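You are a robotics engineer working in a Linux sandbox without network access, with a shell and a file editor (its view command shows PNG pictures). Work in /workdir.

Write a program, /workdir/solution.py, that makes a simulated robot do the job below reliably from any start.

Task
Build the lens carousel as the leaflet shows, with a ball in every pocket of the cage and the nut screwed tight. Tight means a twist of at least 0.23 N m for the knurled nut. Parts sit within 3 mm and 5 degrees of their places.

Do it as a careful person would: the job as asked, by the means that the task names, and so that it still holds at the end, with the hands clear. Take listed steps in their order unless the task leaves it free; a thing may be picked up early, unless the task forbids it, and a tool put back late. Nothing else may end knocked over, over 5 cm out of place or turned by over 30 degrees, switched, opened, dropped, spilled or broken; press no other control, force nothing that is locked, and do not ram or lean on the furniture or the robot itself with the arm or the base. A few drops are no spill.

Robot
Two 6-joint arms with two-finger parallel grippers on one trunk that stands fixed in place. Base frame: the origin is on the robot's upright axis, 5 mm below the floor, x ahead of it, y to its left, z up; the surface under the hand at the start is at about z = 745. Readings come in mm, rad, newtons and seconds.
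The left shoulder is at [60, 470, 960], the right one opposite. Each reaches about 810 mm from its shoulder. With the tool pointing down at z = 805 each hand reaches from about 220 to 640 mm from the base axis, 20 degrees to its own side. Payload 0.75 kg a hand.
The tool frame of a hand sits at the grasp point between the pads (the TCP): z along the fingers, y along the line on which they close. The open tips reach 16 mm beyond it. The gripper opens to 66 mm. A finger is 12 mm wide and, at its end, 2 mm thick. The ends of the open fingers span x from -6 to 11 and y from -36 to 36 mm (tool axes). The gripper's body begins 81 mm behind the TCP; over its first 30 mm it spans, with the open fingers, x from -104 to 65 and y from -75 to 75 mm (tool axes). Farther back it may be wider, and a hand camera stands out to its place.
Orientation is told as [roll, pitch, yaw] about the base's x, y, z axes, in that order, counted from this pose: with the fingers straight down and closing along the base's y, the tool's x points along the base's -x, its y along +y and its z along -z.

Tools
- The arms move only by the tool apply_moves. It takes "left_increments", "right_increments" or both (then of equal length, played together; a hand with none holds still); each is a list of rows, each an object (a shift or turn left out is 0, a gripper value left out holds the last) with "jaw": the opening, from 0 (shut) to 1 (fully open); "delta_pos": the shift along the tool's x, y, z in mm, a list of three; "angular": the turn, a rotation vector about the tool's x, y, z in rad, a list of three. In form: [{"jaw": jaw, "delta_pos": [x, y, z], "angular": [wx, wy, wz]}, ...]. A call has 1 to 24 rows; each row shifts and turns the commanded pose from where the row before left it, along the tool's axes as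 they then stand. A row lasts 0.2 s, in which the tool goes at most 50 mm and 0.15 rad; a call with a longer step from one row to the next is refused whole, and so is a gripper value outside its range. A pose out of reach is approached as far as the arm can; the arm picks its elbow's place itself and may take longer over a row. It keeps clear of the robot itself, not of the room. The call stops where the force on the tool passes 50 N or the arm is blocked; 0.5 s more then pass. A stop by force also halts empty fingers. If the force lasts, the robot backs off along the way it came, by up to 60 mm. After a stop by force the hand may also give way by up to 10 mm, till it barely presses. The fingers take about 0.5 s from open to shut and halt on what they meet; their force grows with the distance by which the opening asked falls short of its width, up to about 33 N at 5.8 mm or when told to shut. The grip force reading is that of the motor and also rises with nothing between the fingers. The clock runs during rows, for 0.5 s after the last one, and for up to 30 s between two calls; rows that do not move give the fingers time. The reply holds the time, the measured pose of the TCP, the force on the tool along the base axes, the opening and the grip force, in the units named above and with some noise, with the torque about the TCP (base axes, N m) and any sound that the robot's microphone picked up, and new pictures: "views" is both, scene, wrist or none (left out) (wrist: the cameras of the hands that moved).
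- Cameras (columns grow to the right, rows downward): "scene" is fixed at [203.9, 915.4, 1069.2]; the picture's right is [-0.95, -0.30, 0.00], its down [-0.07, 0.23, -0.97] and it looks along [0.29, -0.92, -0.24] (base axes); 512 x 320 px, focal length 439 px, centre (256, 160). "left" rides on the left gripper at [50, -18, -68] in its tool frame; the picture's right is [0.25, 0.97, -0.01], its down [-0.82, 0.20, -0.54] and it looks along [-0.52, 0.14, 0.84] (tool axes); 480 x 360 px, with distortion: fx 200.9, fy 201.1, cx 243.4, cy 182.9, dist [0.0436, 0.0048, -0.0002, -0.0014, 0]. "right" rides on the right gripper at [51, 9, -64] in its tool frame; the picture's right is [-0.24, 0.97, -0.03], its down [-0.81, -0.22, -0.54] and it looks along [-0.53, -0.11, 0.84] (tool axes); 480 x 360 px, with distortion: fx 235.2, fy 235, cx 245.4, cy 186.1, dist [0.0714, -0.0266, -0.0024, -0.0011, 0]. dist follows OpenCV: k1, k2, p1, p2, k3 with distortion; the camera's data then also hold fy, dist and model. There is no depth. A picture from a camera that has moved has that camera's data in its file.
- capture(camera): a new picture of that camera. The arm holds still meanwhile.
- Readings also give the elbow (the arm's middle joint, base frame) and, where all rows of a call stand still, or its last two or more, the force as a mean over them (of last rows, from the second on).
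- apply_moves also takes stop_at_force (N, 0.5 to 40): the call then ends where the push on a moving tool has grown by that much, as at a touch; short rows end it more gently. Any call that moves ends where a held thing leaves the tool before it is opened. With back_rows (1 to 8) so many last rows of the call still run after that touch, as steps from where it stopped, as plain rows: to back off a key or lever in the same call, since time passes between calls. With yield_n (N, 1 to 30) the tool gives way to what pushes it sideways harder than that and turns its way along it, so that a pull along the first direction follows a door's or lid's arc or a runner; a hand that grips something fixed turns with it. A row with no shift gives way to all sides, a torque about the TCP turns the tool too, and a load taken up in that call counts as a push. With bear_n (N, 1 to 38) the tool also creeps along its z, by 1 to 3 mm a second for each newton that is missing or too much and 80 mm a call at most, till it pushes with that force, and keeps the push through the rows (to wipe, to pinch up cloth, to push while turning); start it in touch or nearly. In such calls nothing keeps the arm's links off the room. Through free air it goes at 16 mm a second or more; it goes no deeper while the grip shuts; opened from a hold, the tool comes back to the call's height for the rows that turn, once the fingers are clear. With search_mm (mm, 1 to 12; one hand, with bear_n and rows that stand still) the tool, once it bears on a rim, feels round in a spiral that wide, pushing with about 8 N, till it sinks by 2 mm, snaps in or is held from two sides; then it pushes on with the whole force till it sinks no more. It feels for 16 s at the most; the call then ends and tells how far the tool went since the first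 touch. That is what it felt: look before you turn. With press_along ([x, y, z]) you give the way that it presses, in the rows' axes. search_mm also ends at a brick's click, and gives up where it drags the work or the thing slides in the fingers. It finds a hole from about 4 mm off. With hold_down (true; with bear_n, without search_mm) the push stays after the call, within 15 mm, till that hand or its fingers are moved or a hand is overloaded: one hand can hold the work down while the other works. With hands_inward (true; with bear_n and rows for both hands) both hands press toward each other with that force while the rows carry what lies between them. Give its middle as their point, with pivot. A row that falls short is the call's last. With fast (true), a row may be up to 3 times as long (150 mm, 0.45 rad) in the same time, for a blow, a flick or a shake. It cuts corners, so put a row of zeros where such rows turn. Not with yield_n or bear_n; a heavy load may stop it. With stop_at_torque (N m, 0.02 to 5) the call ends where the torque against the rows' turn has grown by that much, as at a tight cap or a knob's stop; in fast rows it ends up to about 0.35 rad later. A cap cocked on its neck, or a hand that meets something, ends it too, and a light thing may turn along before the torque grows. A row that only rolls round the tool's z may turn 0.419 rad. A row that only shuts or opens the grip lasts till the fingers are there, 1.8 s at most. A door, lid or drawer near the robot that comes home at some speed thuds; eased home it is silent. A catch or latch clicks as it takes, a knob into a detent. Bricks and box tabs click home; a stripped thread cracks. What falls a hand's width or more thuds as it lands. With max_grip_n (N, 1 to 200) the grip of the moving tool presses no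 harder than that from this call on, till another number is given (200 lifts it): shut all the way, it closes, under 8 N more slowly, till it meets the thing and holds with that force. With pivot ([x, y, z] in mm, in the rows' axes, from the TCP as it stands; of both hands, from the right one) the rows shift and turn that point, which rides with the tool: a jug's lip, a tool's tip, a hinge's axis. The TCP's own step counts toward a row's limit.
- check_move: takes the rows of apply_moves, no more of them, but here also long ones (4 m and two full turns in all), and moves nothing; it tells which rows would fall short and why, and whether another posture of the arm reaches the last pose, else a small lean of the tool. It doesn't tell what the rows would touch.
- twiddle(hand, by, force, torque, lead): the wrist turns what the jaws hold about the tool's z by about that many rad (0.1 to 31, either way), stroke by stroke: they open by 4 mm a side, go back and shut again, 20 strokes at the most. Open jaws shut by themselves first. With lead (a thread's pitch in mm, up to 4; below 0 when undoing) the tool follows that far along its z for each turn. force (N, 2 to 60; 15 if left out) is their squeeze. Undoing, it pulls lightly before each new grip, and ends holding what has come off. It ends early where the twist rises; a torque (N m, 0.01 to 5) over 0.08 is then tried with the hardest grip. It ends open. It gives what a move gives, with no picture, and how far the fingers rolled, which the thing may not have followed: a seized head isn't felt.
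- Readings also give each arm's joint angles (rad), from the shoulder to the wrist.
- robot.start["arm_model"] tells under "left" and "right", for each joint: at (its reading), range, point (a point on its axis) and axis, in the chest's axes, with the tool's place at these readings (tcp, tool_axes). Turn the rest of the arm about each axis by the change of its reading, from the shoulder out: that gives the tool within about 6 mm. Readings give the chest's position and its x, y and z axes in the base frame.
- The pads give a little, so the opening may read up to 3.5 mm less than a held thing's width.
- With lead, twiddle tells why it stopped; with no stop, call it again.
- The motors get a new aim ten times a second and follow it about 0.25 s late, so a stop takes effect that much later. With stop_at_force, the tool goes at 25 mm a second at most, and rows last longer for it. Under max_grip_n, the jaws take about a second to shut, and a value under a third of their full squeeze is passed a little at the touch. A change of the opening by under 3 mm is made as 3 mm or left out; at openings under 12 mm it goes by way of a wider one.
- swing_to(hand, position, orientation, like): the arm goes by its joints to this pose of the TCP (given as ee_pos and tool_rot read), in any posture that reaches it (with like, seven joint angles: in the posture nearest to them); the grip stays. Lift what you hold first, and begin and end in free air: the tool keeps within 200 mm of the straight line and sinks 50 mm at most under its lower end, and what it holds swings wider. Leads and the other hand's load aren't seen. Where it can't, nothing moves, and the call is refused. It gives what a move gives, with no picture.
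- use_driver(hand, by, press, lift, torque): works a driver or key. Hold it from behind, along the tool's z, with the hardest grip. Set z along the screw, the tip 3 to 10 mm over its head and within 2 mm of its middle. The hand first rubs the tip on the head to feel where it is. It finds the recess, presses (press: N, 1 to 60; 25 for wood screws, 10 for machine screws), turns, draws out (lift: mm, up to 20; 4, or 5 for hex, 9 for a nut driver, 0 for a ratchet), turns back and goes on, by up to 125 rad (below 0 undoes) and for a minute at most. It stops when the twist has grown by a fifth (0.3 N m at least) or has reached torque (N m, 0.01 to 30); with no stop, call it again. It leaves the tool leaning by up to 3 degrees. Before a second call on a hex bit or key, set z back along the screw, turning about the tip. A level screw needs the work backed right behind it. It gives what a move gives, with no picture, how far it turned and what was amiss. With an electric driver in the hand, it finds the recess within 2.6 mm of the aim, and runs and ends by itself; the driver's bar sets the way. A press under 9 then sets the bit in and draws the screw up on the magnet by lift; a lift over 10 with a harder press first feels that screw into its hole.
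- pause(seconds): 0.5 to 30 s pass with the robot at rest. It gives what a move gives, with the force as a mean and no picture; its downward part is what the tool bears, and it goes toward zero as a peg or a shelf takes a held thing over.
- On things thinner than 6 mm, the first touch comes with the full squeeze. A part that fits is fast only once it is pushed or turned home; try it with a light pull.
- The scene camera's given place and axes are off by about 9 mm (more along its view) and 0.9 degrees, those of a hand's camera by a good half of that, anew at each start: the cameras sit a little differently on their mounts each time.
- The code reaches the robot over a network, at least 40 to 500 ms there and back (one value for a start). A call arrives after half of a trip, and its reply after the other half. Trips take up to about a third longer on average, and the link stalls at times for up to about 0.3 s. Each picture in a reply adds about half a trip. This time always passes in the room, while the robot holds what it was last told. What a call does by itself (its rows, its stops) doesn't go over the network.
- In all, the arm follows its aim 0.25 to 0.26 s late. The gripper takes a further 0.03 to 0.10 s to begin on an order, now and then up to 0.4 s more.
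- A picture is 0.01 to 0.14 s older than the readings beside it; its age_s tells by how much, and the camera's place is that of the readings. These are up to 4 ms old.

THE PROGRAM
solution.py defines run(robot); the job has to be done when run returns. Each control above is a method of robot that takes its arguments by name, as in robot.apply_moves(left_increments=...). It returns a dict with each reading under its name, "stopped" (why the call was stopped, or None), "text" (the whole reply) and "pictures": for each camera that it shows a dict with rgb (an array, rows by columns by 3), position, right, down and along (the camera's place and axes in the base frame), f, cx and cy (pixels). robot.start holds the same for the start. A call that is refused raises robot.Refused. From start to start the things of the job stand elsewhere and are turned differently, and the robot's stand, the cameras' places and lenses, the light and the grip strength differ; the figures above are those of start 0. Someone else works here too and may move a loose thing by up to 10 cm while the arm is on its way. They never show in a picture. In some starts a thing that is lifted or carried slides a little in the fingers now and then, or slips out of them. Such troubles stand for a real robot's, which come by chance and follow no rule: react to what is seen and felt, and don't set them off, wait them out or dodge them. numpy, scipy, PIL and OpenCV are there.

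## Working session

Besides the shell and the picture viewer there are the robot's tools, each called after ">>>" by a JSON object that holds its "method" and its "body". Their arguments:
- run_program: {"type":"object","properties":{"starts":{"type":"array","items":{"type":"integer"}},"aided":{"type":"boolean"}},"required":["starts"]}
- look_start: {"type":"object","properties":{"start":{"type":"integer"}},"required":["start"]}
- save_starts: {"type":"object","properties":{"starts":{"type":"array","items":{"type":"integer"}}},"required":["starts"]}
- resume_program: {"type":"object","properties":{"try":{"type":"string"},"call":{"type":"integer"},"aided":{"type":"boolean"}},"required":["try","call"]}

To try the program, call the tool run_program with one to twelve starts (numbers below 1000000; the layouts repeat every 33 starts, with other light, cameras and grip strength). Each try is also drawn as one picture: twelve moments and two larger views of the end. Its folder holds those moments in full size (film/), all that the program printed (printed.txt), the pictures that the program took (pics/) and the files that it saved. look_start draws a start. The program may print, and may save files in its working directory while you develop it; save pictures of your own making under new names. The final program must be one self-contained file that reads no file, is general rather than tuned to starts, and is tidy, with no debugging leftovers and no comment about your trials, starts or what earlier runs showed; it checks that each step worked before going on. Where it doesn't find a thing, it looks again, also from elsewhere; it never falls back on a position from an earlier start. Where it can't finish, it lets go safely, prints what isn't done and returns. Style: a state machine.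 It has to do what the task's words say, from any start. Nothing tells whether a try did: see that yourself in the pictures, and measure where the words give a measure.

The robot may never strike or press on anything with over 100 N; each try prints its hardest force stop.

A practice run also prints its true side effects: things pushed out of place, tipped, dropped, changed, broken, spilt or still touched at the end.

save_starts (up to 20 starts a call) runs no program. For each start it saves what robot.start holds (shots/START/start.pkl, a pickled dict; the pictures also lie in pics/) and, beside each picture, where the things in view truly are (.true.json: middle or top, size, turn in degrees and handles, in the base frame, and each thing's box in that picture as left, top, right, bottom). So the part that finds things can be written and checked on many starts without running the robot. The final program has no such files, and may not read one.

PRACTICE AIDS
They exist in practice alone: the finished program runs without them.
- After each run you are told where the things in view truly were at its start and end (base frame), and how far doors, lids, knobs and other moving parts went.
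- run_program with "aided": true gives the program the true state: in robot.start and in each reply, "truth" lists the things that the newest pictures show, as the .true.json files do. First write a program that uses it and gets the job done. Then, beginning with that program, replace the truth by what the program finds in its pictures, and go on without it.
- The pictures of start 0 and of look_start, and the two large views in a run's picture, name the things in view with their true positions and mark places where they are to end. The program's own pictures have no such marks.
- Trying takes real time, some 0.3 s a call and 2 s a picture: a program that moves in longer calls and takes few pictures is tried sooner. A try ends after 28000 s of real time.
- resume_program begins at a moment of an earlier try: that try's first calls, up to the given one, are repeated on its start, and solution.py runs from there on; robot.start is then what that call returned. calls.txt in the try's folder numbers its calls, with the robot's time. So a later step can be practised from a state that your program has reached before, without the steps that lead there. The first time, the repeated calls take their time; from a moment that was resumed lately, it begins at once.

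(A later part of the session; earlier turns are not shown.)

```bash
cd /workdir && cat src/d_scene.py src/f_job.py
```

```text
# ---------------------------------------------------------------- the table

# The order of assembly, and the height of each part's foot over the table once it is seated.
SEATS = {RACE: 16.0, BUSH: 22.0, CAGE: 22.0, BALL: 20.5, DISC: 36.5, PLATTER: 39.0, WASHER: 65.5, NUT: 68.5}
TABLE_AREA = (170, -620), (800, 740)
PERCHES = np.array([0, 9, 16])  # heights at which things lie: the table, a board, rails or a peg
MOST_TRIES = 3  # at one place, between two surveys


def leaflet_points(spots, table):
    """Points all over the leaflet, from the spots of its print that were seen above the table."""
    spots = spots[(spots[:, 2] > table + 55) & (spots[:, 2] < table + 300) & (flat(spots) < 1000)]
    if len(spots) < 30:
        return spots
    corners = spots[np.random.default_rng(0).integers(len(spots), size=(200, 3))]
    faces = np.cross(corners[:, 1] - corners[:, 0], corners[:, 2] - corners[:, 0]) + 1e-9
    faces /= np.linalg.norm(faces, axis=1, keepdims=True)
    inside = abs(spots @ faces.T - (corners[:, 0] * faces).sum(1)) < 4
    best = inside.sum(0).argmax()
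    spots, sideways = spots[inside[:, best]], direction(bearing(faces[best]) + np.pi / 2)
    uphill, middle = np.cross(faces[best], sideways), spots.mean(0)
    if abs(uphill[2]) < 0.3:
        return spots
    extent = (spots - middle) @ sideways
    grid = lattice(np.arange(extent.min() - 50, extent.max() + 50, 12), np.arange(0, 280, 12) + table - middle[2])
    return middle + grid @ [sideways, uphill / uphill[2]]


class Scene:
    """Where things are: the base, the parts stacked on it, the loose parts and the leaflet."""

    def __init__(self, top, spots):
        guesses = top.candidates(BASE, np.arange(720, 770, 8), np.arange(0.9, 1.11, 0.02), 3)
        bases = [base for base in (confirm(guess, top.views, grow=0.03) for guess in guesses) if plausible(base)]
        if not bases:
            raise Trouble("the base is not to be seen")
        self.base = max(bases, key=lambda base: base.score)
        self.size, self.top = self.base.size, top
        self.leaflet = leaflet_points(spots, self.table)
        self.outline = self.table_outline()
        self.stack, self.loose = [], []
        self.tried = []  # the parts that a hand has gone for since the last survey
        self.room = None
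        self.cage_axes, self.filled = np.eye(3), np.zeros(POCKETS, bool)

    @property
    def table(self):
        return self.base.foot[2]

    @property
    def missing(self):
        return [kind for kind in SEATS if kind not in self.stack]

    def seat(self, kind, height=None):
        """The part as it sits on the base, or with its foot at the given height on the spindle."""
        foot = self.base.world((SEATS[kind] if height is None else height) * UP)
        return Part(kind, foot, self.size, self.cage_axes if kind is CAGE else np.eye(3))

    def ball_seats(self):
        cage = self.seat(CAGE)
        return [self.seat(BALL).moved(at_height(middle - cage.foot, 0)) for middle in cage.world(cage.pockets())]

    def built(self):
        balls = [ball for ball, filled in zip(self.ball_seats(), self.filled) if filled]
        return [self.base] + [self.seat(kind) for kind in self.stack if kind is not BALL] + balls

    def obstacles(self, without=None, stack=True):
        parts = self.built() * stack + [part for part in self.loose if part is not without]
        return np.vstack([self.leaflet, self.base.foot - 20 * UP] + [part.surface() for part in parts])

    def measure_stack(self, views, others=(), upright=3.0, guess=None):
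        """Fits the base with all that is seated on it; it is sought farther off where it fits badly."""
        layers = [(BASE, 0)] + [(kind, SEATS[kind]) for kind in self.stack if kind is not BALL]
        whole = Kind("stack", tuple((*tube[:2], tube[2] + z, tube[3] + z) for kind, z in layers for tube in kind.tubes),
                     tuple((radius, height + z) for kind, z in layers for radius, height in kind.rims))
        others = [*others, *(part for part in self.built() if part.kind is BALL)]
        stack = Part(whole, self.base.foot if guess is None else at_height(guess, self.table), self.size)
        views = best_views(stack, views)

        def near(start):
            start = snap(start, views, shifts_within(6, upright, 1.5), others)
            return fit(start, views, others, rise=upright / 3, reaches=(3, 2, 1.5))

        found = near(stack)
        if found.score < 0.55:
            found = max(found, near(snap(stack, views, shifts_within(120, 0, 2.5))), key=lambda part: part.score)
        log('  stack', found.foot, 'moved', found.foot - self.base.foot, found.score, truth('base'))  #D
        return found

    def locate_stack(self, views, others=(), upright=3.0, guess=None, beyond=0.0):
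        """Notes where the base stands, if it has moved beyond so much; False if it is not seen."""
        found = self.measure_stack(views, others, upright, guess)
        if found.score > 0.38 and flat(found.foot - self.base.foot) >= beyond:
            self.base = replace(self.base, foot=found.foot)
        return found.score > 0.38

    def seated(self, kind, views):
        """The part as it is seen in its seat, or None; the nut may be anywhere on the thread."""
        seat, play = (self.seat(NUT, 74), 7.0) if kind is NUT else (self.seat(kind), 3.2)
        part = snap(seat, views, shifts_within(1.5, play + 1.5, 0.75), self.built())
        if kind is CAGE:
            part = turned_to_pockets(part, views)
        part = fit(part, views, self.built(), 1, 1, 0.03 * (kind.radius > 50), reaches=(2, 1.5))
        miss = part.foot - seat.foot
        log('  seat?', kind.name, miss, np.degrees(part.tilt), part.score, colour_match(part, views, self.built()), truth(kind.name))  #D
        looks_right = part.score + 0.2 * colour_match(part, views, self.built()) > 0.58
        return part if looks_right and flat(miss) < 2.8 and abs(miss[2]) < play and part.tilt < 0.03 else None

    def find_stack(self, top):
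        """Looks for the base, with all that is on it, all over the table."""
        self.top = top
        kind = PLATTER if PLATTER in self.stack else replace(BASE, rims=BASE.rims[:1] * 2, colours=((72, 15, WOOD),))
        guesses = top.candidates(kind, [self.table + self.size * SEATS.get(kind, 0)], [self.size], 3)
        return any(self.locate_stack(top.views, guess=guess.foot) for guess in [self.base] + guesses)

    def read_cage(self, views, others=()):
        """Measures how the seated cage is turned; its pockets keep their numbers."""
        cage = turned_to_pockets(self.seat(CAGE), views)
        self.cage_axes = fit(cage, views, [*others, self.seat(BUSH)], 0.5, 0.5, reaches=(3, 2)).axes

    def read_pockets(self, views):
        """Sees which pockets hold a ball; it takes more to overturn what is believed than to confirm it."""
        self.read_cage(views)
        seen = np.array([sparkle(ball, views, [self.base, self.seat(BUSH)], 0.17) for ball in self.ball_seats()])
        self.filled = seen > np.where(self.filled, 0.13, 0.22)
        log('  pockets', ' '.join(f'{int(100 * v)}{"*" * any(flat(np.array(t[:2]) - truth("cage")[0][:2] - (b.foot - self.base.foot)[:2]) < 7 for t in truth("l ball") if truth("cage"))}' for v, b in zip(seen, self.ball_seats())))  #D

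    def find(self, kind, top, perches=PERCHES):
        """Loose parts of a kind that show in a top view, the surest first."""
        wanted = POCKETS - self.filled.sum() if kind is BALL else 1
        known = self.built() + [part for part in self.loose if part.kind is not BALL or kind is BALL]

        def apart(part, others):
            """In the open on the table, neither in nor under another part, and not tried in vain."""
            column = part.world(np.arange(min(kind.height, 6), 40, 3)[:, None] * UP)
            return (self.on_table(part.foot) > -5 and not self.screened(part.foot) and self.tries(part) < MOST_TRIES
                    and all(other.distance(column).min() > 0 for other in others))

        guesses = top.candidates(kind, self.table + self.size * perches, [self.size], 200)
        found = []
        for guess in [guess for guess in guesses if apart(guess, known)][:400 // kind.radius]:
            part = confirm(guess, top.views, self.near(guess))
            if plausible(part, 0.5 if kind is BALL else 0.85) and apart(part, known):
                found.append(part)
        found.sort(key=lambda part: -part.score)
        return [part for rank, part in enumerate(found) if apart(part, found[:rank])][:wanted]

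    def near(self, part):
        return [other for other in self.built() + self.loose if other is not part and flat(other.foot - part.foot) < 130]

    def tries(self, part):
        return sum(other.kind is part.kind and flat(other.foot - part.foot) < 11 for other in self.tried)

    def screened(self, point):
        """Whether the point lies under or behind the leaflet, where only its print can look like a part."""
        way = point - np.arange(0, 150, 10)[:, None] * direction(bearing(point))
        return (flat(self.leaflet[self.leaflet[:, 2] > self.table + 30, None] - way) < 9).any()

    def find_loose(self, top):
        """Looks for all parts that are still needed; one that does not show is taken to lie where it did."""
        before, self.loose, self.tried = self.loose, [], []
        for kind in sorted(self.missing, key=lambda kind: -kind.radius):
            self.loose += self.find(kind, top) or [part for part in before if part.kind is kind]
            log('  found', kind.name, [(p.foot.round().astype(int).tolist(), round(p.score, 2)) for p in self.loose if p.kind is kind])  #D
        self.room = self.free_room()

    def ground(self):
        """How the top view's tones differ from those of the table round the base, its edges and its coverage."""
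        tones, edges, seen = self.top.plane(self.table + 2)
        return tones - np.median(sample(tones, self.top.pixels(self.base.world(circle(100, 0)[0]))), 0), edges, seen

    def table_outline(self):
        change, _, seen = self.ground()
        alike = (abs(change) < [0.7, 0.1, 0.2]).all(2) & seen
        alike = cv2.morphologyEx(alike, cv2.MORPH_OPEN, np.ones((17, 17)))
        return (cv2.convexHull(np.argwhere(alike)) * self.top.cell + self.top.low).astype(np.float32)

    def on_table(self, point):
        """How far inside the table's edge the point lies."""
        return cv2.pointPolygonTest(self.outline, (float(point[0]), float(point[1])), True)

    def free_room(self):
        """A map of how far each spot of the bare table is from its edge and from all but the base."""
        change, edges, seen = self.ground()
        grid = np.moveaxis(np.indices(seen.shape), 0, -1) * self.top.cell + self.top.low
        distance = flat(grid - self.base.foot[:2]) / self.size
        bare = (change @ [0, 1, 0.6] < 0.2) & (seen > 0) & ((np.hypot(*edges) < 0.6) | (distance < 135))
        bare = cv2.morphologyEx(bare.astype(np.uint8), cv2.MORPH_CLOSE, np.ones((2, 2))) | (distance < BASE.radius + 12)
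        for part in self.loose:
            bare &= flat(grid - part.foot[:2]) > part.kind.radius * self.size
        return self.top.cell * cv2.distanceTransform(np.pad(bare, 1), cv2.DIST_L2, 5)[1:-1, 1:-1]
# ---------------------------------------------------------------- the job

# Where the left hand takes its survey pictures: x, y, z, heading and lean. The right one mirrors them.
SURVEY = np.array([(270, 130, 980, -0.3, 0.0), (350, 30, 950, -0.8, 0.1), (440, 140, 930, -0.4, 0.1),
                   (260, 240, 920, -0.5, 0.0), (400, 280, 990, 0.3, 0.0), (470, 330, 925, -0.5, 0.15),
                   (270, 380, 950, 0.1, 0.0), (450, 480, 930, 0.4, 0.0), (300, 520, 960, -0.3, 0.0)])
SPINDLE_TOP, BUSH_TOP, BOSS_TOP = BASE.height, SEATS[BUSH] + BUSH.height, SEATS[BUSH]
# The rims that each part has to pass on its way down, and the height at which it is let go.
GATES = {RACE: ([BOSS_TOP], None), BUSH: ([SPINDLE_TOP], 25), CAGE: ([SPINDLE_TOP, BUSH_TOP], 24.5),
         DISC: ([SPINDLE_TOP, BUSH_TOP], 39), PLATTER: ([SPINDLE_TOP, BUSH_TOP], 41),
         WASHER: ([SPINDLE_TOP], 72), NUT: ([SPINDLE_TOP], None)}
PITCH = 1.25
SNUG, TIGHT = 0.085, 0.33  # N m
MOST_TROUBLES, MOST_SURVEYS, MOST_SLIDES, MOST_STEPS = 25, 5, 4, 400


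class Assembly:
    """The state machine: each state does one step and returns the state that follows."""

    def __init__(self, robot):
        self.robot = robot
        self.hands = [Hand(robot, "right"), Hand(robot, "left")]
        self.hand, self.scene = self.hands[0], None
        self.part = self.plan = None  # the part in work and how it is held
        self.released = False  # whether that part has just been let go over the base
        self.hint = None  # where the part that is wanted next was last known to be
        self.surveys = self.slides = self.troubles = 0
        self.last_trouble = None
        self.snug = self.tight = False

    def run(self):
        state, steps = self.survey, 0
        while state and self.troubles < MOST_TROUBLES and steps < MOST_STEPS:
            log('==', state.__name__, self.hand.arm.side, self.scene and self.scene.missing[:1] and self.scene.missing[0].name, self.hand.arm.reply['time'], len(_CALLS))  #D
            state, steps = self.attempt(state), steps + 1
        if self.scene:
            self.attempt(self.recover)
            for hand in self.hands:
                self.attempt(hand.park)
        self.report()

    def attempt(self, state):
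        try:
            return state()
        except (Trouble, self.robot.Refused) as trouble:
            log('!! TROUBLE', trouble)  #D
            self.troubles, self.last_trouble = self.troubles + 1, trouble
            if not self.scene:
                return self.survey
            return self.release if state == self.recover else self.recover

    def report(self):
        undone = [f"the {kind.name} is not in place" for kind in (self.scene.missing if self.scene else SEATS)]
        undone += ["the nut is not tight"] * (not self.tight)
        print("Not done: " + "; ".join(undone) if undone else "The carousel is built and the nut is tight.")
        if undone and self.last_trouble:
            print(f"The last trouble was: {self.last_trouble}")

    @property
    def other(self):
        return self.hands[self.hand is self.hands[0]]

    @property
    def nearest(self):
        """The hand that stands nearest to the base."""
        return min(self.hands, key=lambda hand: flat(self.scene.base.foot - hand.arm.shoulder))

    def use(self, hand):
        self.hands[hand is self.hands[0]].park()
        self.hand = hand

    def survey(self):
        """Looks over the whole table with both hands, each time from a little elsewhere."""
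        shifted = SURVEY + np.random.default_rng(self.surveys).uniform(-1, 1, SURVEY.shape) * [20, 25, 10, 0.2, 0]
        self.surveys += 1
        if self.surveys > MOST_SURVEYS:
            return None
        views = []
< truncated lines 270-297 >
....sum(0) + 0.02 * np.clip(excess.min(0) + 40, 0, None)

    def fetch_base(self):
        """Slides the base over bare table if it stands too far from the hands."""
        scene, base = self.scene, self.scene.base
        shifts = lattice(*[np.arange(-160, 161, 5.0)] * 2, [0])
        room = sample(scene.room, scene.top.pixels(base.foot + np.linspace(0, 1, 20)[:, None, None] * shifts))
        shifts = shifts[room.min(0) >= min(BASE.radius * scene.size + 9, room[0, 0] - 1)]
        costs = self.awkwardness(base.foot + shifts) + 0.0003 * flat(shifts)
        if costs.min() > self.awkwardness(base.foot) - 0.04 or self.slides == MOST_SLIDES:
            return self.choose if scene.missing else self.screw
        if self.hand is not self.nearest:
            self.use(self.nearest)
            return self.inspect
        self.slides += 1
        hand, arm, shift = self.hand, self.hand.arm, shifts[costs.argmin()]
        log('  shift', shift, [flat(base.foot + shift - h.arm.shoulder).round() for h in self.hands])  #D
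        handle = [part for part in scene.built() if part.kind in (BASE, BUSH, DISC, PLATTER)][-1]
        tip, axes = hold_pose(handle, *hand.stance(handle, LEANS, lift=70, stack=False)[1:])
        hand.close_on(handle, tip, axes)
        arm.move(*arm.within_reach(tip + shift, axes), step=10, learn=0, slack=60)
        if flat(arm.tip - arm.goal[0]) > 12:
            arm.move(at_height(1.7 * arm.goal[0] - 0.7 * arm.tip, tip[2]), step=10, learn=0, slack=60)
            arm.relax()
        scene.base = base.moved(at_height(arm.tip - tip, 0))
        hand.let_go(14)
        return self.inspect

    def inspect(self):
        """Looks closely at the carousel: where it stands and whether the next part is seated on it."""
        scene, before, views = self.scene, self.scene.base.foot, self.hand.study_stack()
        if NUT in scene.stack:
            scene.stack.remove(NUT)
        kind = scene.missing[0]
        if not scene.locate_stack(views, [scene.seat(kind)] * self.released):
            return self.survey
        if flat(scene.base.foot - before) > 25:
            return self.inspect
        if kind is BALL:
            scene.read_pockets(views)
        else:
            self.part = scene.seated(kind, views)
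        if scene.filled.all() if kind is BALL else self.part:
            scene.stack.append(kind)
            scene.loose = [part for part in scene.loose if part.kind is not kind]
            self.hint = None
            if kind is CAGE:
                scene.read_pockets(views)
        elif self.released and self.hand is not self.nearest:
            self.use(self.nearest)
            return self.inspect
        elif self.released:
            stuck = [confirm(scene.seat(kind, height), views, scene.built(), 9, 9) for height in GATES[kind][0]]
            scene.loose += [part for part in stuck if plausible(part)][:1]
        self.released = False
        return self.fetch_base

    def route(self, hand, part, drawbacks=None):
        """How a hand best takes a part so that it can also set it down: cost, heading, lean and side."""
        scene = self.scene
        if part.kind is BALL:
            take = hand.stance(part, LEANS, drawbacks=drawbacks)
            return (take[0] + self.best_pocket(hand)[0], *take[1:])
        best = np.inf, 0, 0, 1
        for lean, side in lattice(LEANS, (1, -1) if part.kind is RACE else (1,)):
            if 2 * lean ** 2 < best[0]:
                take = hand.stance(part, [lean], [side], drawbacks=drawbacks)
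                give = hand.stance(scene.seat(part.kind), [lean], [side], 110 - SEATS[part.kind], stack=False)
                best = min(best, (take[0] + give[0], *take[1:]))
        return best

    def best_pocket(self, hand):
        """The empty pocket that is farthest from the hand: cost, heading, lean and side, and the seat."""
        seats = [seat for seat, filled in zip(self.scene.ball_seats(), self.scene.filled) if not filled]
        seat = max(seats, key=lambda seat: flat(seat.foot - hand.arm.shoulder))
        return (*hand.stance(seat.moved(9 * UP), LEANS), seat)

    def choose(self):
        """Picks the next part and the hand for it."""
        kind = self.scene.missing[0]
        leads = [part for part in self.scene.loose if part.kind is kind]
        if not leads:
            return self.search
        self.part = min(leads, key=self.scene.tries)
        costs = [self.route(hand, self.part)[0] - 0.03 * (hand is self.hand) for hand in self.hands]
        log('  costs', costs)  #D
        if min(costs) == np.inf or self.scene.tries(self.part) >= MOST_TRIES:
            self.scene.loose.remove(self.part)
            self.scene.tried.append(self.part)
            return self.choose
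        if self.hands[np.argmin(costs)] is not self.hand:
            self.use(self.hands[np.argmin(costs)])
            return self.inspect
        return self.take

    def search(self):
        """Looks closely over the table for the next part, from where it is likeliest outward."""
        scene, kind = self.scene, self.scene.missing[0]
        company = [part.foot for part in scene.loose if (part.kind is PLATTER) == (kind is BALL)]
        hint = np.mean(company or [scene.base.foot], 0) if self.hint is None else self.hint
        spots = at_height(hint, scene.table + 9) + lattice(np.arange(-600, 601, 120), np.arange(-1200, 1201, 150), [0])
        for spot in sorted(spots, key=lambda spot: flat(spot - hint)):
            spans = [flat(spot - hand.arm.shoulder) - 100 * (hand is self.hand) for hand in self.hands]
            if scene.on_table(spot) < 0 or min(spans) > 700 or flat(spot - hint) > 200 * (self.surveys + 1):
                continue
            self.use(self.hands[np.argmin(spans)])
            top = TopView(self.hand.study(spot, 175), spot - 130, spot + 130, 1.1)
            perches = np.r_[PERCHES, [(part.world(part.kind.tubes[0][3] * UP)[2] - scene.table) / scene.size
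                                      for part in scene.built() + scene.loose
                                      if part.kind.radius > 50 and flat(part.foot - spot) < 170]]
            found = scene.find(kind, top, perches)
            log('  search', spot, [(p.foot.round().tolist(), round(p.score, 2)) for p in found], truth('l ball' if kind is BALL else kind.name)[-3:])  #D
            if found:
                scene.loose += found
                return self.choose
        return self.survey

    def take(self):
        """Looks closely at the next part and picks it up."""
        scene, hand, lead = self.scene, self.hand, self.part
        swing = (0.0, 0.5, -0.5)[scene.tries(lead)]
        scene.tried.append(lead)
        views = hand.study(lead.world(lead.kind.height / 2 * UP), 115 + 0.6 * lead.kind.radius, swing)
        part = confirm(lead, views, scene.near(lead), 7.5, 6)
        log('  close', part.kind.name, part.foot, 'd', part.foot - lead.foot, np.degrees(part.tilt), part.score, 'lead', lead.score, sorted(truth('l ball' if part.kind is BALL else part.kind.name), key=lambda t: flat(t[:3] - part.foot))[:1])  #D
        scene.loose.remove(lead)
        if not plausible(part):
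            self.hint = lead.foot
            return self.choose
        scene.loose.insert(0, part)
        cost, *self.plan = self.route(hand, part, hand.drawbacks(part, views, swing))
        log('  plan', cost, np.array(self.plan) * 100)  #D
        if cost == np.inf:
            raise Trouble(f"the {part.kind.name} is out of reach")
        hand.pick(part, *hold_pose(part, *self.plan))
        return self.drop_in if part.kind is BALL else self.thread_on

    def bring(self, foot, axes, step):
        """Carries the load to a place over the base; returns the view there, or None if the base has moved away."""
        scene, hand, before = self.scene, self.hand, self.scene.base.foot
        hand.travel(*hand.pose_for(foot, axes), step=step)
        view = hand.check_load()
        if hand.load.kind in (CAGE, DISC, PLATTER):
            # These hide the base from their own hand; the other one sees it, if less exactly.
            scene.locate_stack([self.other.camera.look()], [hand.carried()], upright=0.5, beyond=12)
        elif not scene.locate_stack([view], [hand.carried()], upright=0.5):
            raise Trouble("the base is not to be seen")
        return view if flat(scene.base.foot - before) < 12 else None

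    def drop_in(self):
        """Sets the ball into an empty pocket."""
        scene, hand = self.scene, self.hand
        _, heading, lean, _, seat = self.best_pocket(hand)
        view = self.bring(seat.foot + 32 * UP, attitude(heading, lean), 16)
        if not view:
            return self.drop_in
        scene.read_cage([view], [hand.carried()])
        index = np.argmin([flat(other.foot - seat.foot) + 999 * filled
                           for other, filled in zip(scene.ball_seats(), scene.filled)])
        tip = hand.pose_for(scene.ball_seats()[index].foot)[0]
        tip[2] = scene.table + scene.size * (SEATS[CAGE] + CAGE.tubes[0][3]) + 2 + 5.6 * np.sin(lean)
        hand.arm.settle(tip + 8 * UP)
        hand.arm.move(tip, step=10, learn=0)
        hand.check_grip(hand.load)
        hand.let_go(5)
        scene.filled[index] = True
        return self.inspect

    def thread_on(self):
        """Brings the part over the spindle and feels it down to its seat."""
        scene, hand, kind = self.scene, self.hand, self.hand.load.kind
        (_, lean, side), (gates, release) = self.plan, GATES[kind]
        for _ in range(3):
            heading = hand.stance(scene.seat(kind), [lean], [side], 110 - SEATS[kind], stack=False)[1]
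            if self.bring(scene.seat(kind, SPINDLE_TOP + 20).foot, attitude(heading, lean), 25):
                hand.arm.move(*hand.pose_for(scene.seat(kind, SPINDLE_TOP + 12).foot, attitude(heading, lean)))
                if all(self.pass_gate(scene.seat(kind, height).foot) for height in gates):
                    break
        else:
            raise Trouble(f"the {kind.name} does not go on")
        if release:
            done = hand.lower(scene.seat(kind, release).foot[2])
            log('  lowered', done, hand.carried().foot - scene.seat(kind).foot)  #D
        self.released, self.hint = True, scene.base.foot
        hand.let_go(3 if kind is RACE else 7)
        return self.inspect

    def pass_gate(self, gate):
        """Gets the load's bore over a rim of the carousel."""
        hand, arm, kind = self.hand, self.hand.arm, self.hand.load.kind
        if kind is NUT:
            # It sinks so little that the spindle's height has to be known by touch.
            beside = gate + 7 * arm.goal[1][:, 1]
            arm.settle(hand.pose_for(beside + 5 * UP)[0])
            arm.move(*hand.pose_for(beside), step=5, learn=0, press=8)
            log('  touch', hand.carried().foot - gate)  #D
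            gate = at_height(gate, hand.carried().foot[2])
            arm.move(*hand.pose_for(at_height(beside, gate[2] + 8)), learn=0)
        arm.settle(hand.pose_for(gate + 5 * UP)[0], 1.0, 2.5)
        if kind is RACE:
            # The inner finger lands on the boss, so the race can only be rubbed into its lead-in.
            hand.feel_past(gate, 1.5, 4)
            arm.move(*hand.pose_for(gate), learn=0, press=flat(gate - arm.shoulder) / 55)
            return True
        return hand.feel_past(gate, 1.5 if kind.radius < 50 else 2.2)

    def reach_nut(self):
        """Lowers the upright hand round the nut on the spindle."""
        hand, arm = self.hand, self.hand.arm
        tip, axes = hold_pose(self.part, bearing(self.part.foot - arm.shoulder), 0)
        arm.set_jaw(jaw_opening(self.part))
        hand.travel(tip + 25 * UP, axes)
        arm.settle(tip + 16 * UP, 2.5, 4)
        arm.move(tip, step=10, learn=SIDEWAYS_ONLY)

    def grip_nut(self):
        """Takes the nut anew with the wrist rolled back, ready for a stroke."""
        arm = self.hand.arm
        if arm.bend.any():
            arm.relax()
        arm.set_jaw(jaw_opening(self.part))
        arm.roll_back()
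        tip, axes = hold_pose(self.part, bearing(-arm.pose()[1][:, 0]), 0)
        arm.goal = tip + TIP[0] * axes[:, 0], axes
        arm.settle(arm.goal[0], 1.2, 2.0)
        arm.set_jaw(0)
        self.hand.check_grip(self.part)

    def stroke(self):
        """Turns the nut by nearly a full turn; True if it gets snug on the way."""
        arm = self.hand.arm
        self.grip_nut()
        arm.move(arm.tip, learn=0, press=3)
        for _ in range(3):
            arm.roll(1.9)
            snug = arm.reading("ft_torque")[2] > 0.7 * SNUG and arm.feel("ft_torque", 4) > SNUG
            log('  roll', arm.q[5], arm.reading("ft_torque")[2], arm.tip, arm.reading("force"))  #D
            if snug:
                break
        tip, axes = arm.pose()
        height = max(self.part.foot[2] - 0.9 * PITCH, self.scene.seat(NUT).foot[2])
        self.part = replace(self.part, foot=at_height(tip - TIP[0] * axes[:, 0], height))
        return snug

    def screw(self):
        """Runs the nut down, stroke by stroke, until it is snug."""
        if self.hand is not self.nearest:
            self.use(self.nearest)
            return self.inspect
        self.reach_nut()
        if self.snug and self.part.foot[2] < self.scene.seat(NUT).foot[2] + 3.5:
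            return self.tighten
        self.snug = any(self.stroke() for _ in range(12))
        self.hand.let_go(10)
        return self.inspect

    def tighten(self):
        """Turns the nut tight while pressing on it, so that the base does not turn along."""
        arm, self.snug = self.hand.arm, False
        for push in (18, 26):
            self.grip_nut()
            rest, tip = arm.feel("force", 3), arm.tip
            for press in range(8, 70, 6):
                arm.move(tip, learn=0, press=press)
                if arm.feel("force", 1) - rest > push:
                    break
            for _ in range(25):
                arm.roll(0.07)
                twist = arm.feel("ft_torque", 2)
                log('  tighten', arm.q[5], twist, arm.tip, arm.reading('force'))  #D
                if twist > TIGHT and arm.feel("ft_torque", 4) > TIGHT - 0.03:
                    self.tight = True
                    return None
        raise Trouble("the nut does not get tight")

    def recover(self):
        """Frees the hand: what it still holds goes back to where it lay."""
        hand = self.hand
        if not hand.load or not hand.holds(hand.load):
            return self.release()
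        if hand.load.kind in HEAVY:
            hand.lifting_reach -= 25
        hand.put_back()
        return self.inspect

    def release(self):
        """Lets go where the hand is and draws it clear."""
        hand = self.hand
        if hand.load:
            self.hint = hand.carried().foot
        if hand.arm.bend.any():
            hand.arm.relax()
        hand.let_go(10)
        return self.inspect


def run(robot):
    Assembly(robot).run()
```

```bash
cd /workdir && sed -n 68,100p src/f_job.py; ls runs/021_start44; tail -25 runs/021_start44/log.txt | cut -c1-250
```

```text
    def use(self, hand):
        self.hands[hand is self.hands[0]].park()
        self.hand = hand

    def survey(self):
        """Looks over the whole table with both hands, each time from a little elsewhere."""
        shifted = SURVEY + np.random.default_rng(self.surveys).uniform(-1, 1, SURVEY.shape) * [20, 25, 10, 0.2, 0]
        self.surveys += 1
        if self.surveys > MOST_SURVEYS:
            return None
        views = []
        if not self.scene:
            self.hands[1].arm.move(SURVEY[-1, :3], attitude(0.0))
        for hand in self.hands:
            if self.scene:
                self.use(hand)
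            hand.arm.set_jaw(FULL_OPENING)
            for x, y, z, heading, lean in shifted[::-hand.arm.sign]:
                go = hand.travel if self.scene else hand.arm.move
                go(np.array([x, y * hand.arm.sign, z]), attitude(heading * hand.arm.sign, lean))
                views.append(hand.camera.look())
            if self.surveys == 1:
                hand.camera.fit_mount(views[-len(SURVEY):])
        for view in views:
            view.update()
        if not self.scene:
            spots = calibrate([hand.arm for hand in self.hands], views)
            self.scene = self.hands[0].scene = self.hands[1].scene = Scene(TopView(views, *TABLE_AREA, 1.6), spots)
            log('  base', self.scene.base.foot, self.scene.size * 170, truth('base'))  #D
        elif not self.scene.find_stack(TopView(views, *TABLE_AREA, 1.6)):
            return self.survey
        self.scene.find_loose(self.scene.top)
        self.use(self.nearest)
calls.txt
film
film.png
log.txt
pics
printed.txt
solution.py
== survey right None 0.0 1
   mv l [300. 520. 960.] e [-1.2  0.6  1.1] trim [0. 0. 0.] F [2.5, 0.2, 1.0] 66.0
   mv r [ 275.5 -118.5  970.8] e [-0.3  0.3  0.7] trim [0. 0. 0.] F [2.4, 3.5, 0.9] 66.0
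   mv r [366.5 -35.3 954.6] e [-0.  -2.9 -2.9] trim [ 0.2 -0.2 -0.5] F [-3.1, -4.4, -1.2] 66.0
   mv r [ 452.6 -115.1  937.1] e [3.7 0.6 1.8] trim [0.2 1.8 1.5] F [3.7, 3.1, 0.8] 66.0
   mv r [ 247.  -258.2  920.8] e [-1.2  2.6  2.5] trim [-2.4  1.4  0.2] F [1.4, 2.0, 0.4] 66.0
   mv r [ 381.1 -261.2  993.4] e [-1.7 -2.2 -3.7] trim [-1.5 -0.4 -1.5] F [-3.0, -2.5, -0.7] 66.0
   mv r [ 465.3 -354.9  934.6] e [-1.5  2.4 -1.4] trim [-0.4  1.2  1.1] F [-0.9, 0.2, 2.5] 66.0
   mv r [ 277.5 -374.4  942.7] e [ 0.5 -0.9  3.3] trim [ 0.7 -0.5  2.1] F [3.0, 0.9, -0.2] 66.0
   mv r [ 442.4 -479.3  937.8] e [-4.2  0.3 -6.6] trim [ 0.3  0.2 -0.2] F [-3.3, 0.4, -1.4] 66.0
   mv r [ 302.9 -511.1  961.9] e [ 2.3 -0.9  2.3] trim [ 3.3 -0.   4.4] F [3.2, -0.5, 0.5] 66.0
mount right [ 6.4  4.   3.4 -0.7  0.1 -0.3] 0.08 0.86
   mv l [302.9 511.1 961.9] e [-0.3  0.2 -2.4] trim [ 0.8 -0.4 -0.8] F [-2.0, -0.5, -0.9] 66.0
   mv l [442.4 479.3 937.8] e [-0.1 -1.5 -2.8] trim [ 1.  -0.6  0.9] F [-2.4, -0.5, -0.6] 66.0
   mv l [277.5 374.4 942.7] e [3.4 2.  4.4] trim [1.1 0.5 2.9] F [2.7, -1.1, 0.2] 66.0
   mv l [465.3 354.9 934.6] e [-2.7  0.1 -2.3] trim [-1.2 -0.9 -0.3] F [-3.2, 0.7, -0.2] 66.0
   mv l [381.1 261.2 993.4] e [-0.4  1.   1.1] trim [ 0.6 -1.   1.4] F [0.2, 0.4, -1.9] 66.0
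   mv l [247.  258.2 920.8] e [ 1.6 -0.5  1.1] trim [ 0.9 -1.6  0.6] F [2.5, -2.2, 0.8] 66.0
   mv l [452.6 115.1 937.1] e [-1.3  1.5 -7.6] trim [-0.2 -1.3 -0.2] F [-3.9, 3.8, -1.0] 66.0
   mv l [366.5  35.3 954.6] e [-1.2 -2.9  0.5] trim [ 0.8 -2.4  5.2] F [-0.5, 1.1, -2.1] 66.0
   mv l [275.5 118.5 970.8] e [ 4.1 -1.3  1.9] trim [ 1.6 -0.4  4.8] F [2.1, -4.1, 0.9] 66.0
mount left [-0.3  2.9 -0.5  0.5  0.6 -0.7] 0.06 0.92
calib [-1.3 -0.3 -0.3  3.3  5.7 -3.7  3.   1.3  1.2  1.3 -0.3  0.4 -3.4  0.4 -0.2 -3.  -1.3 -1.2] [(302, 201), (359, 73), (658, 417)] 0.89
```

```bash
cd /workdir && cat src/e_hand.py; cat dev/head.py
```

```text
# ---------------------------------------------------------------- hands

@dataclass(frozen=True)
class Grip:
    """How a part is held, at nominal size."""
    width: float  # of what is between the pads
    height: float  # of the fingertips' lowest corner over the part's foot
    room: float  # how much wider the jaws open to take it
    aside: float = 0.0  # how far from its axis it is taken


GRIPS = {BASE: Grip(8, 34, 22), RACE: Grip(22.5, 1, 18, 44.7), BUSH: Grip(16, 22, 16), CAGE: Grip(28, 5.5, 16),
         BALL: Grip(16, 4.2, 9), DISC: Grip(28, 3.5, 16), PLATTER: Grip(45, 13.5, 16), WASHER: Grip(28, -2.5, 13),
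         NUT: Grip(32, 4, 12)}
HEAVY = (RACE, DISC, PLATTER)
LEANS = np.arange(0, 0.81, 0.08)
SIDEWAYS_ONLY = np.array([0.4, 0.4, 0, 0, 0, 0])


def hold_pose(part, heading, lean, side=1):
    """The hand's pose when it holds the part."""
    grip = GRIPS[part.kind]
    slant = turn(np.cross(UP, part.axes[:, 2]))
    offset = part.size * np.array([0, side * grip.aside, grip.height]) + np.sin(lean) * np.array([7, 0, 5.6])
    return part.foot + slant @ turn(heading * UP) @ offset, slant @ attitude(heading, lean)


def jaw_opening(part):
    return GRIPS[part.kind].width * part.size + GRIPS[part.kind].room


class Hand:
    """An arm with its camera and its load, moving among the things of the scene."""

    def __init__(self, robot, side):
        self.arm = Arm(robot, side)
        self.camera = Camera(self.arm)
        self.scene = None
        self.load = None  # the part that is held, placed in the fingertips' frame
        self.source = None  # that part as it lay, and the hand's axes when it took it
        self.lifting_reach = 535.0  # of the wrist; beyond it the shoulder may be too weak for a wide part

    def carried(self, pose=None):
        tip, axes = pose or self.arm.pose()
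        return replace(self.load, foot=tip + axes @ self.load.foot, axes=axes @ self.load.axes)

    def note_load(self, part):
        tip, axes = self.arm.pose()
        self.load = replace(part, foot=(part.foot - tip) @ axes, axes=axes.T @ part.axes)

    def clearance(self, obstacles, pose, opening, loaded=True):
        """How far the fingers, the gripper's body, the camera and the load stay from the obstacles."""
        tip, axes = pose
        points = (obstacles - tip) @ axes
        x, y, depth = points[:, 0], abs(points[:, 1]), -points[:, 2]
        fingers = [-depth, depth - 95, x - np.minimum(5.6 + 0.3 * depth, 24), -x - np.minimum(4 + 0.5 * depth, 35),
                   y - opening / 2 - np.minimum(2.2 + 0.45 * depth, 27.5), opening / 2 + 0.09 * depth - y]
        body = [92 - depth, abs(x) - 38, y - 75]
        handle = [112 - depth, x, -135 - x, y - 45]
        gaps = [np.max(box, 0).min() for box in (fingers, body, handle)]
        gaps.append(np.linalg.norm(points - (self.camera.place - TIP), axis=1).min() - 16)
        gaps.append((tip + axes @ (self.camera.place - TIP))[2] - self.scene.table - 25)
        if self.load and loaded:
            gaps.append(self.carried(pose).distance(obstacles).min())
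        return min(gaps)

    def stance(self, part, leans, sides=(1,), lift=30.0, stack=True, drawbacks=None):
        """The best way for this hand to hold a part where it is: cost, heading, lean and side."""
        obstacles = self.scene.obstacles(part, stack)
        obstacles = obstacles[np.argsort(flat(obstacles - part.foot) - obstacles[:, 2])[:1200]]
        outward = bearing(part.foot - self.arm.shoulder)
        best = np.inf, outward, leans[0], sides[0]
        for lean, side, swing in lattice(leans, sides, sorted(np.linspace(-1.6, 1.6, 17), key=abs)):
            cost = lean ** 2 + 0.02 * swing ** 2
            if cost >= best[0]:
                continue
            tip, axes = pose = hold_pose(part, outward + swing, lean, side)
            if self.arm.reaches(tip + lift * UP, axes) and self.arm.reaches(tip, axes):
                cost += 0.02 * max(0, 6 - self.clearance(obstacles, pose, jaw_opening(part), False)) ** 2
                if part.kind in HEAVY:
                    cost += 0.0004 * max(0, flat(self.arm.wrist(*pose)) - self.lifting_reach) ** 2
                best = min(best, (cost + (drawbacks(pose) if drawbacks else 0), outward + swing, lean, side))
        return best

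    def travel(self, tip, axes, step=45.0):
        """Up, over and down, at the lowest height at which hand and load clear everything."""
        arm, obstacles = self.arm, self.scene.obstacles()
        start, start_axes = arm.pose()
        floor = self.scene.table + (42 if BUSH in self.scene.stack else 68)
        floor += start[2] - self.carried().foot[2] if self.load else 0
        for height in np.arange(max(min(start[2], tip[2]), floor), self.scene.table + 330, 12):
            first, last = (arm.within_reach(at_height(point, max(height, point[2])), turned)
                           for point, turned in ((start, start_axes), (tip, axes)))
            path = arm.path(arm.solve(*first), last, 18)
            if path and all(self.clearance(obstacles, arm.pose(q), arm.opening) > 13 for q in path):
                break
        else:
            raise Trouble(f"the {arm.side} hand finds no clear way")
        if first[0][2] > start[2] + 3:
            arm.move(*first, step=min(step, 18) if self.load else step)
        arm.move(*last, step=step)
        if last[0][2] > tip[2] + 3:
            arm.move(*arm.within_reach(tip, axes), step=25)

    def park(self):
        """Out of the other hand's way, facing the base."""
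        tip = np.array([280, 500 * self.arm.sign, self.scene.table + 230])
        axes = attitude(bearing(self.scene.base.foot - tip))
        if np.linalg.norm(self.arm.tip - tip) > 40 or np.linalg.norm(self.arm.pose()[1] - axes) > 0.5:
            self.travel(tip, axes)
            self.arm.set_jaw(FULL_OPENING)

    def study(self, point, distance, swing=0.0):
        """Two close views of a place, from as steeply above as the arm allows."""
        arm, obstacles, views = self.arm, self.scene.obstacles(), []
        heading = bearing(point - arm.shoulder) + swing
        axes = attitude(heading, np.arcsin(np.clip((flat(point - arm.shoulder) - WRIST_REACH - 40) / 300, 0, 0.7)))
        side = np.sign((arm.tip - point) @ axes[:, 1] + 1e-6)
        if arm.tip[2] < self.scene.table + 95 and self.clearance(obstacles, arm.pose(), FULL_OPENING) < 8:
            self.rise(100)
        arm.set_jaw(FULL_OPENING)
        for aside in (30 * side, -30 * side):
            tip = point + axes @ ([0.45 * distance, aside, -distance] - (self.camera.place - TIP) * [1, 0, 1])
            while self.clearance(obstacles, arm.within_reach(tip, axes), arm.opening) < 14:
                tip += 4 * (UP - direction(heading))
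            self.travel(*arm.within_reach(tip, axes))
            views.append(self.camera.look())
        return views

    def study_stack(self):
        return self.study(self.scene.base.world(30 * UP), 165)

    def rise(self, height):
        """Straight up to this height over the table."""
        tip, axes = self.arm.tip, self.arm.goal[1]
        if tip[2] < self.scene.table + height:
            self.arm.move(*self.arm.within_reach(at_height(tip, self.scene.table + height), axes), step=15)

    def drawbacks(self, part, views, swing):
        """A cost for poses: what shows under the fingertips, and after a failed try, keeping to the old heading."""
        top = TopView(views, part.foot - 80, part.foot + 80, 0.8)
        edges = np.hypot(*top.plane(part.foot[2] + 5)[1]) * (part.kind.radius < 50)
        reach = jaw_opening(part) / 2 + np.arange(-1, 6.0)
        soles = lattice(np.arange(-7, 9.0), np.r_[-reach, reach], [0])
        favoured = direction(bearing(part.foot - self.arm.shoulder) + 2 * swing)
        return lambda pose: (0.5 * sample(edges, top.pixels(pose[0] + soles @ pose[1].T)).mean()
                             + abs(swing) * (favoured @ pose[1][:, 1]) ** 2)

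    def close_on(self, part, tip, axes):
        """Lowers the open fingers round a part and shuts them."""
        arm = self.arm
        above = np.clip(part.foot[2] + part.size * part.kind.height - hold_pose(part, 0, 0)[0][2], 0, 25) + 5
        arm.set_jaw(jaw_opening(part))
        self.travel(tip + (above + 12) * UP, axes)
        arm.settle(tip + above * UP)
        arm.move(tip, step=10, learn=SIDEWAYS_ONLY)
        for _ in range(2):
            miss = arm.tip - tip
            if flat(miss) > 1.8 or abs(miss[2]) > 1.3:
                arm.move(arm.goal[0] - np.clip(miss[2], -1.5, 1.5) * UP, learn=SIDEWAYS_ONLY)
        if arm.tip[2] > tip[2] + 4.5:
            raise Trouble(f"the fingers do not get down beside the {part.kind.name}")
        arm.set_jaw(0)
        log('  grip', part.kind.name, arm.opening - GRIPS[part.kind].width * part.size, 'e', arm.tip - tip)  #D
        self.check_grip(part)

    def holds(self, part):
        return -5.5 < self.arm.opening - GRIPS[part.kind].width * part.size < 2

    def check_grip(self, part):
        if not self.holds(part):
            raise Trouble(f"the {part.kind.name} is not in the fingers")

    def pick(self, part, tip, axes):
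        self.close_on(part, tip, axes)
        self.note_load(part)
        self.source = part, axes
        self.scene.loose.remove(part)
        self.arm.move(*self.arm.within_reach(tip + 30 * UP, axes), step=10)
        self.check_load()

    def check_load(self):
        """Measures how the load sits in the fingers; returns the view."""
        self.check_grip(self.load)
        view, guess = self.camera.look(), self.carried()
        wide = guess.kind.radius > 50
        part = fit(guess, [view], shift=2, rise=1.5, tilt=0.05 * (guess.kind is not BALL),
                   reaches=(12, 8, 5, 3, 2, 1.5) if wide else (6, 4, 2, 1.5))
        log('  load', part.kind.name, (part.foot - guess.foot) @ self.arm.pose()[1], 'at', (part.foot - self.arm.tip) @ self.arm.pose()[1], 'tilt', np.degrees(part.tilt), 'score', part.score, part.foot, truth(part.kind.name)[:1])  #D
        if part.score > 0.25:
            self.note_load(part)
        return view

    def pose_for(self, foot, axes=None):
        """The pose that brings the load's foot to a place; a tilted load is set upright."""
        if axes is None:
            axes = self.arm.goal[1]
        elif self.load.kind is not BALL:
            axes = turn(np.cross(axes @ self.load.axes[:, 2], UP)) @ axes
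        return foot - axes @ self.load.foot, axes

    def let_go(self, wider=7.0):
        """Opens the jaws a little and draws the hand up."""
        self.load = None
        self.arm.set_jaw(self.arm.opening + wider + 2)
        self.rise(100)

    def put_back(self):
        """Sets the load down where it was taken."""
        arm, (part, axes) = self.arm, self.source
        if flat(self.carried().foot - part.foot) > 40:
            self.travel(*self.pose_for(part.foot + 30 * UP, axes), step=20)
            arm.settle(self.pose_for(part.foot + 10 * UP)[0])
        arm.move(*self.pose_for(part.foot, axes), step=6, learn=0, press=2)
        self.scene.loose.append(self.carried())
        self.let_go()

    def feel_past(self, gate, spacing, steps=24):
        """Lowers the load past a rim; if it lands on it, slides it round in a spiral till it sinks."""
        turns = np.sqrt(np.arange(steps))
        press = flat(gate - self.arm.shoulder) / 55
        self.arm.move(*self.pose_for(gate - 6 * UP), step=5, learn=0)
        for count, offset in enumerate(0.55 * spacing * turns[:, None] * direction(3.6 * turns)):
            self.check_grip(self.load)
            if self.carried().foot[2] < gate[2] - 3:
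                log('  past', self.load.kind.name, count, (self.carried().foot - gate) @ turn(bearing(-self.arm.goal[1][:, 0]) * UP), truth(self.load.kind.name), truth('base'))  #D
                return True
            self.arm.move(*self.pose_for(gate + offset), step=6, learn=SIDEWAYS_ONLY / 2, press=press)
        return False

    def lower(self, height):
        """Lowers the load along the spindle; False if it is held up on the way."""
        while True:
            foot = self.carried().foot
            level = max(height, foot[2] - 14)
            self.arm.move(*self.pose_for(at_height(foot, level)), step=7, learn=SIDEWAYS_ONLY)
            if self.carried().foot[2] > level + 4.5:
                return False
            if level == height:
                return True


import pickle as _pk, time as _tm
np.set_printoptions(precision=1, suppress=True, linewidth=200, legacy="1.25")
_LOG = open('log.txt', 'w'); _CALLS = []; _T = {}
def log(*a): print(*[round(float(x), 2) if isinstance(x, (float, np.floating)) else x for x in a], file=_LOG, flush=True)
def truth(n): return [(*map(int, t['centre'][:2]), int(t['foot_top_z'][0]) if t['tilt'] < 3 else int(t['centre'][2]), t['tilt'], int(t['yaw'])) for t in _T.get('t', []) if t['name'].endswith(n)]
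class _Spy:
    def __init__(s, r): s._r = r; s.start = r.start; s.Refused = r.Refused; _CALLS.append(('start', {}, r.start))
    def __getattr__(s, n):
        def f(**k):
            o = getattr(s._r, n)(**k); _CALLS.append((n, k, {a: b for a, b in o.items() if a != 'text'}))
            if o.get('truth'): _T['t'] = o['truth']
            x = {a: b for a, b in o.items() if not a.startswith(('left_', 'right_', 'chest', 't', 'pict', 'stop')) and 'joints allow' not in a and b}
            if x: log('   extra', x)
            if n == 'capture': log('   pic', len(_CALLS) - 1)
            return o
        return f
_run = run
def run(robot):
    t = _tm.time()
    try: _run(_Spy(robot))
    finally:
        log('real', _tm.time() - t, 'cpu', _tm.process_time()); _pk.dump(_CALLS, open('log.pkl', 'wb'))
```

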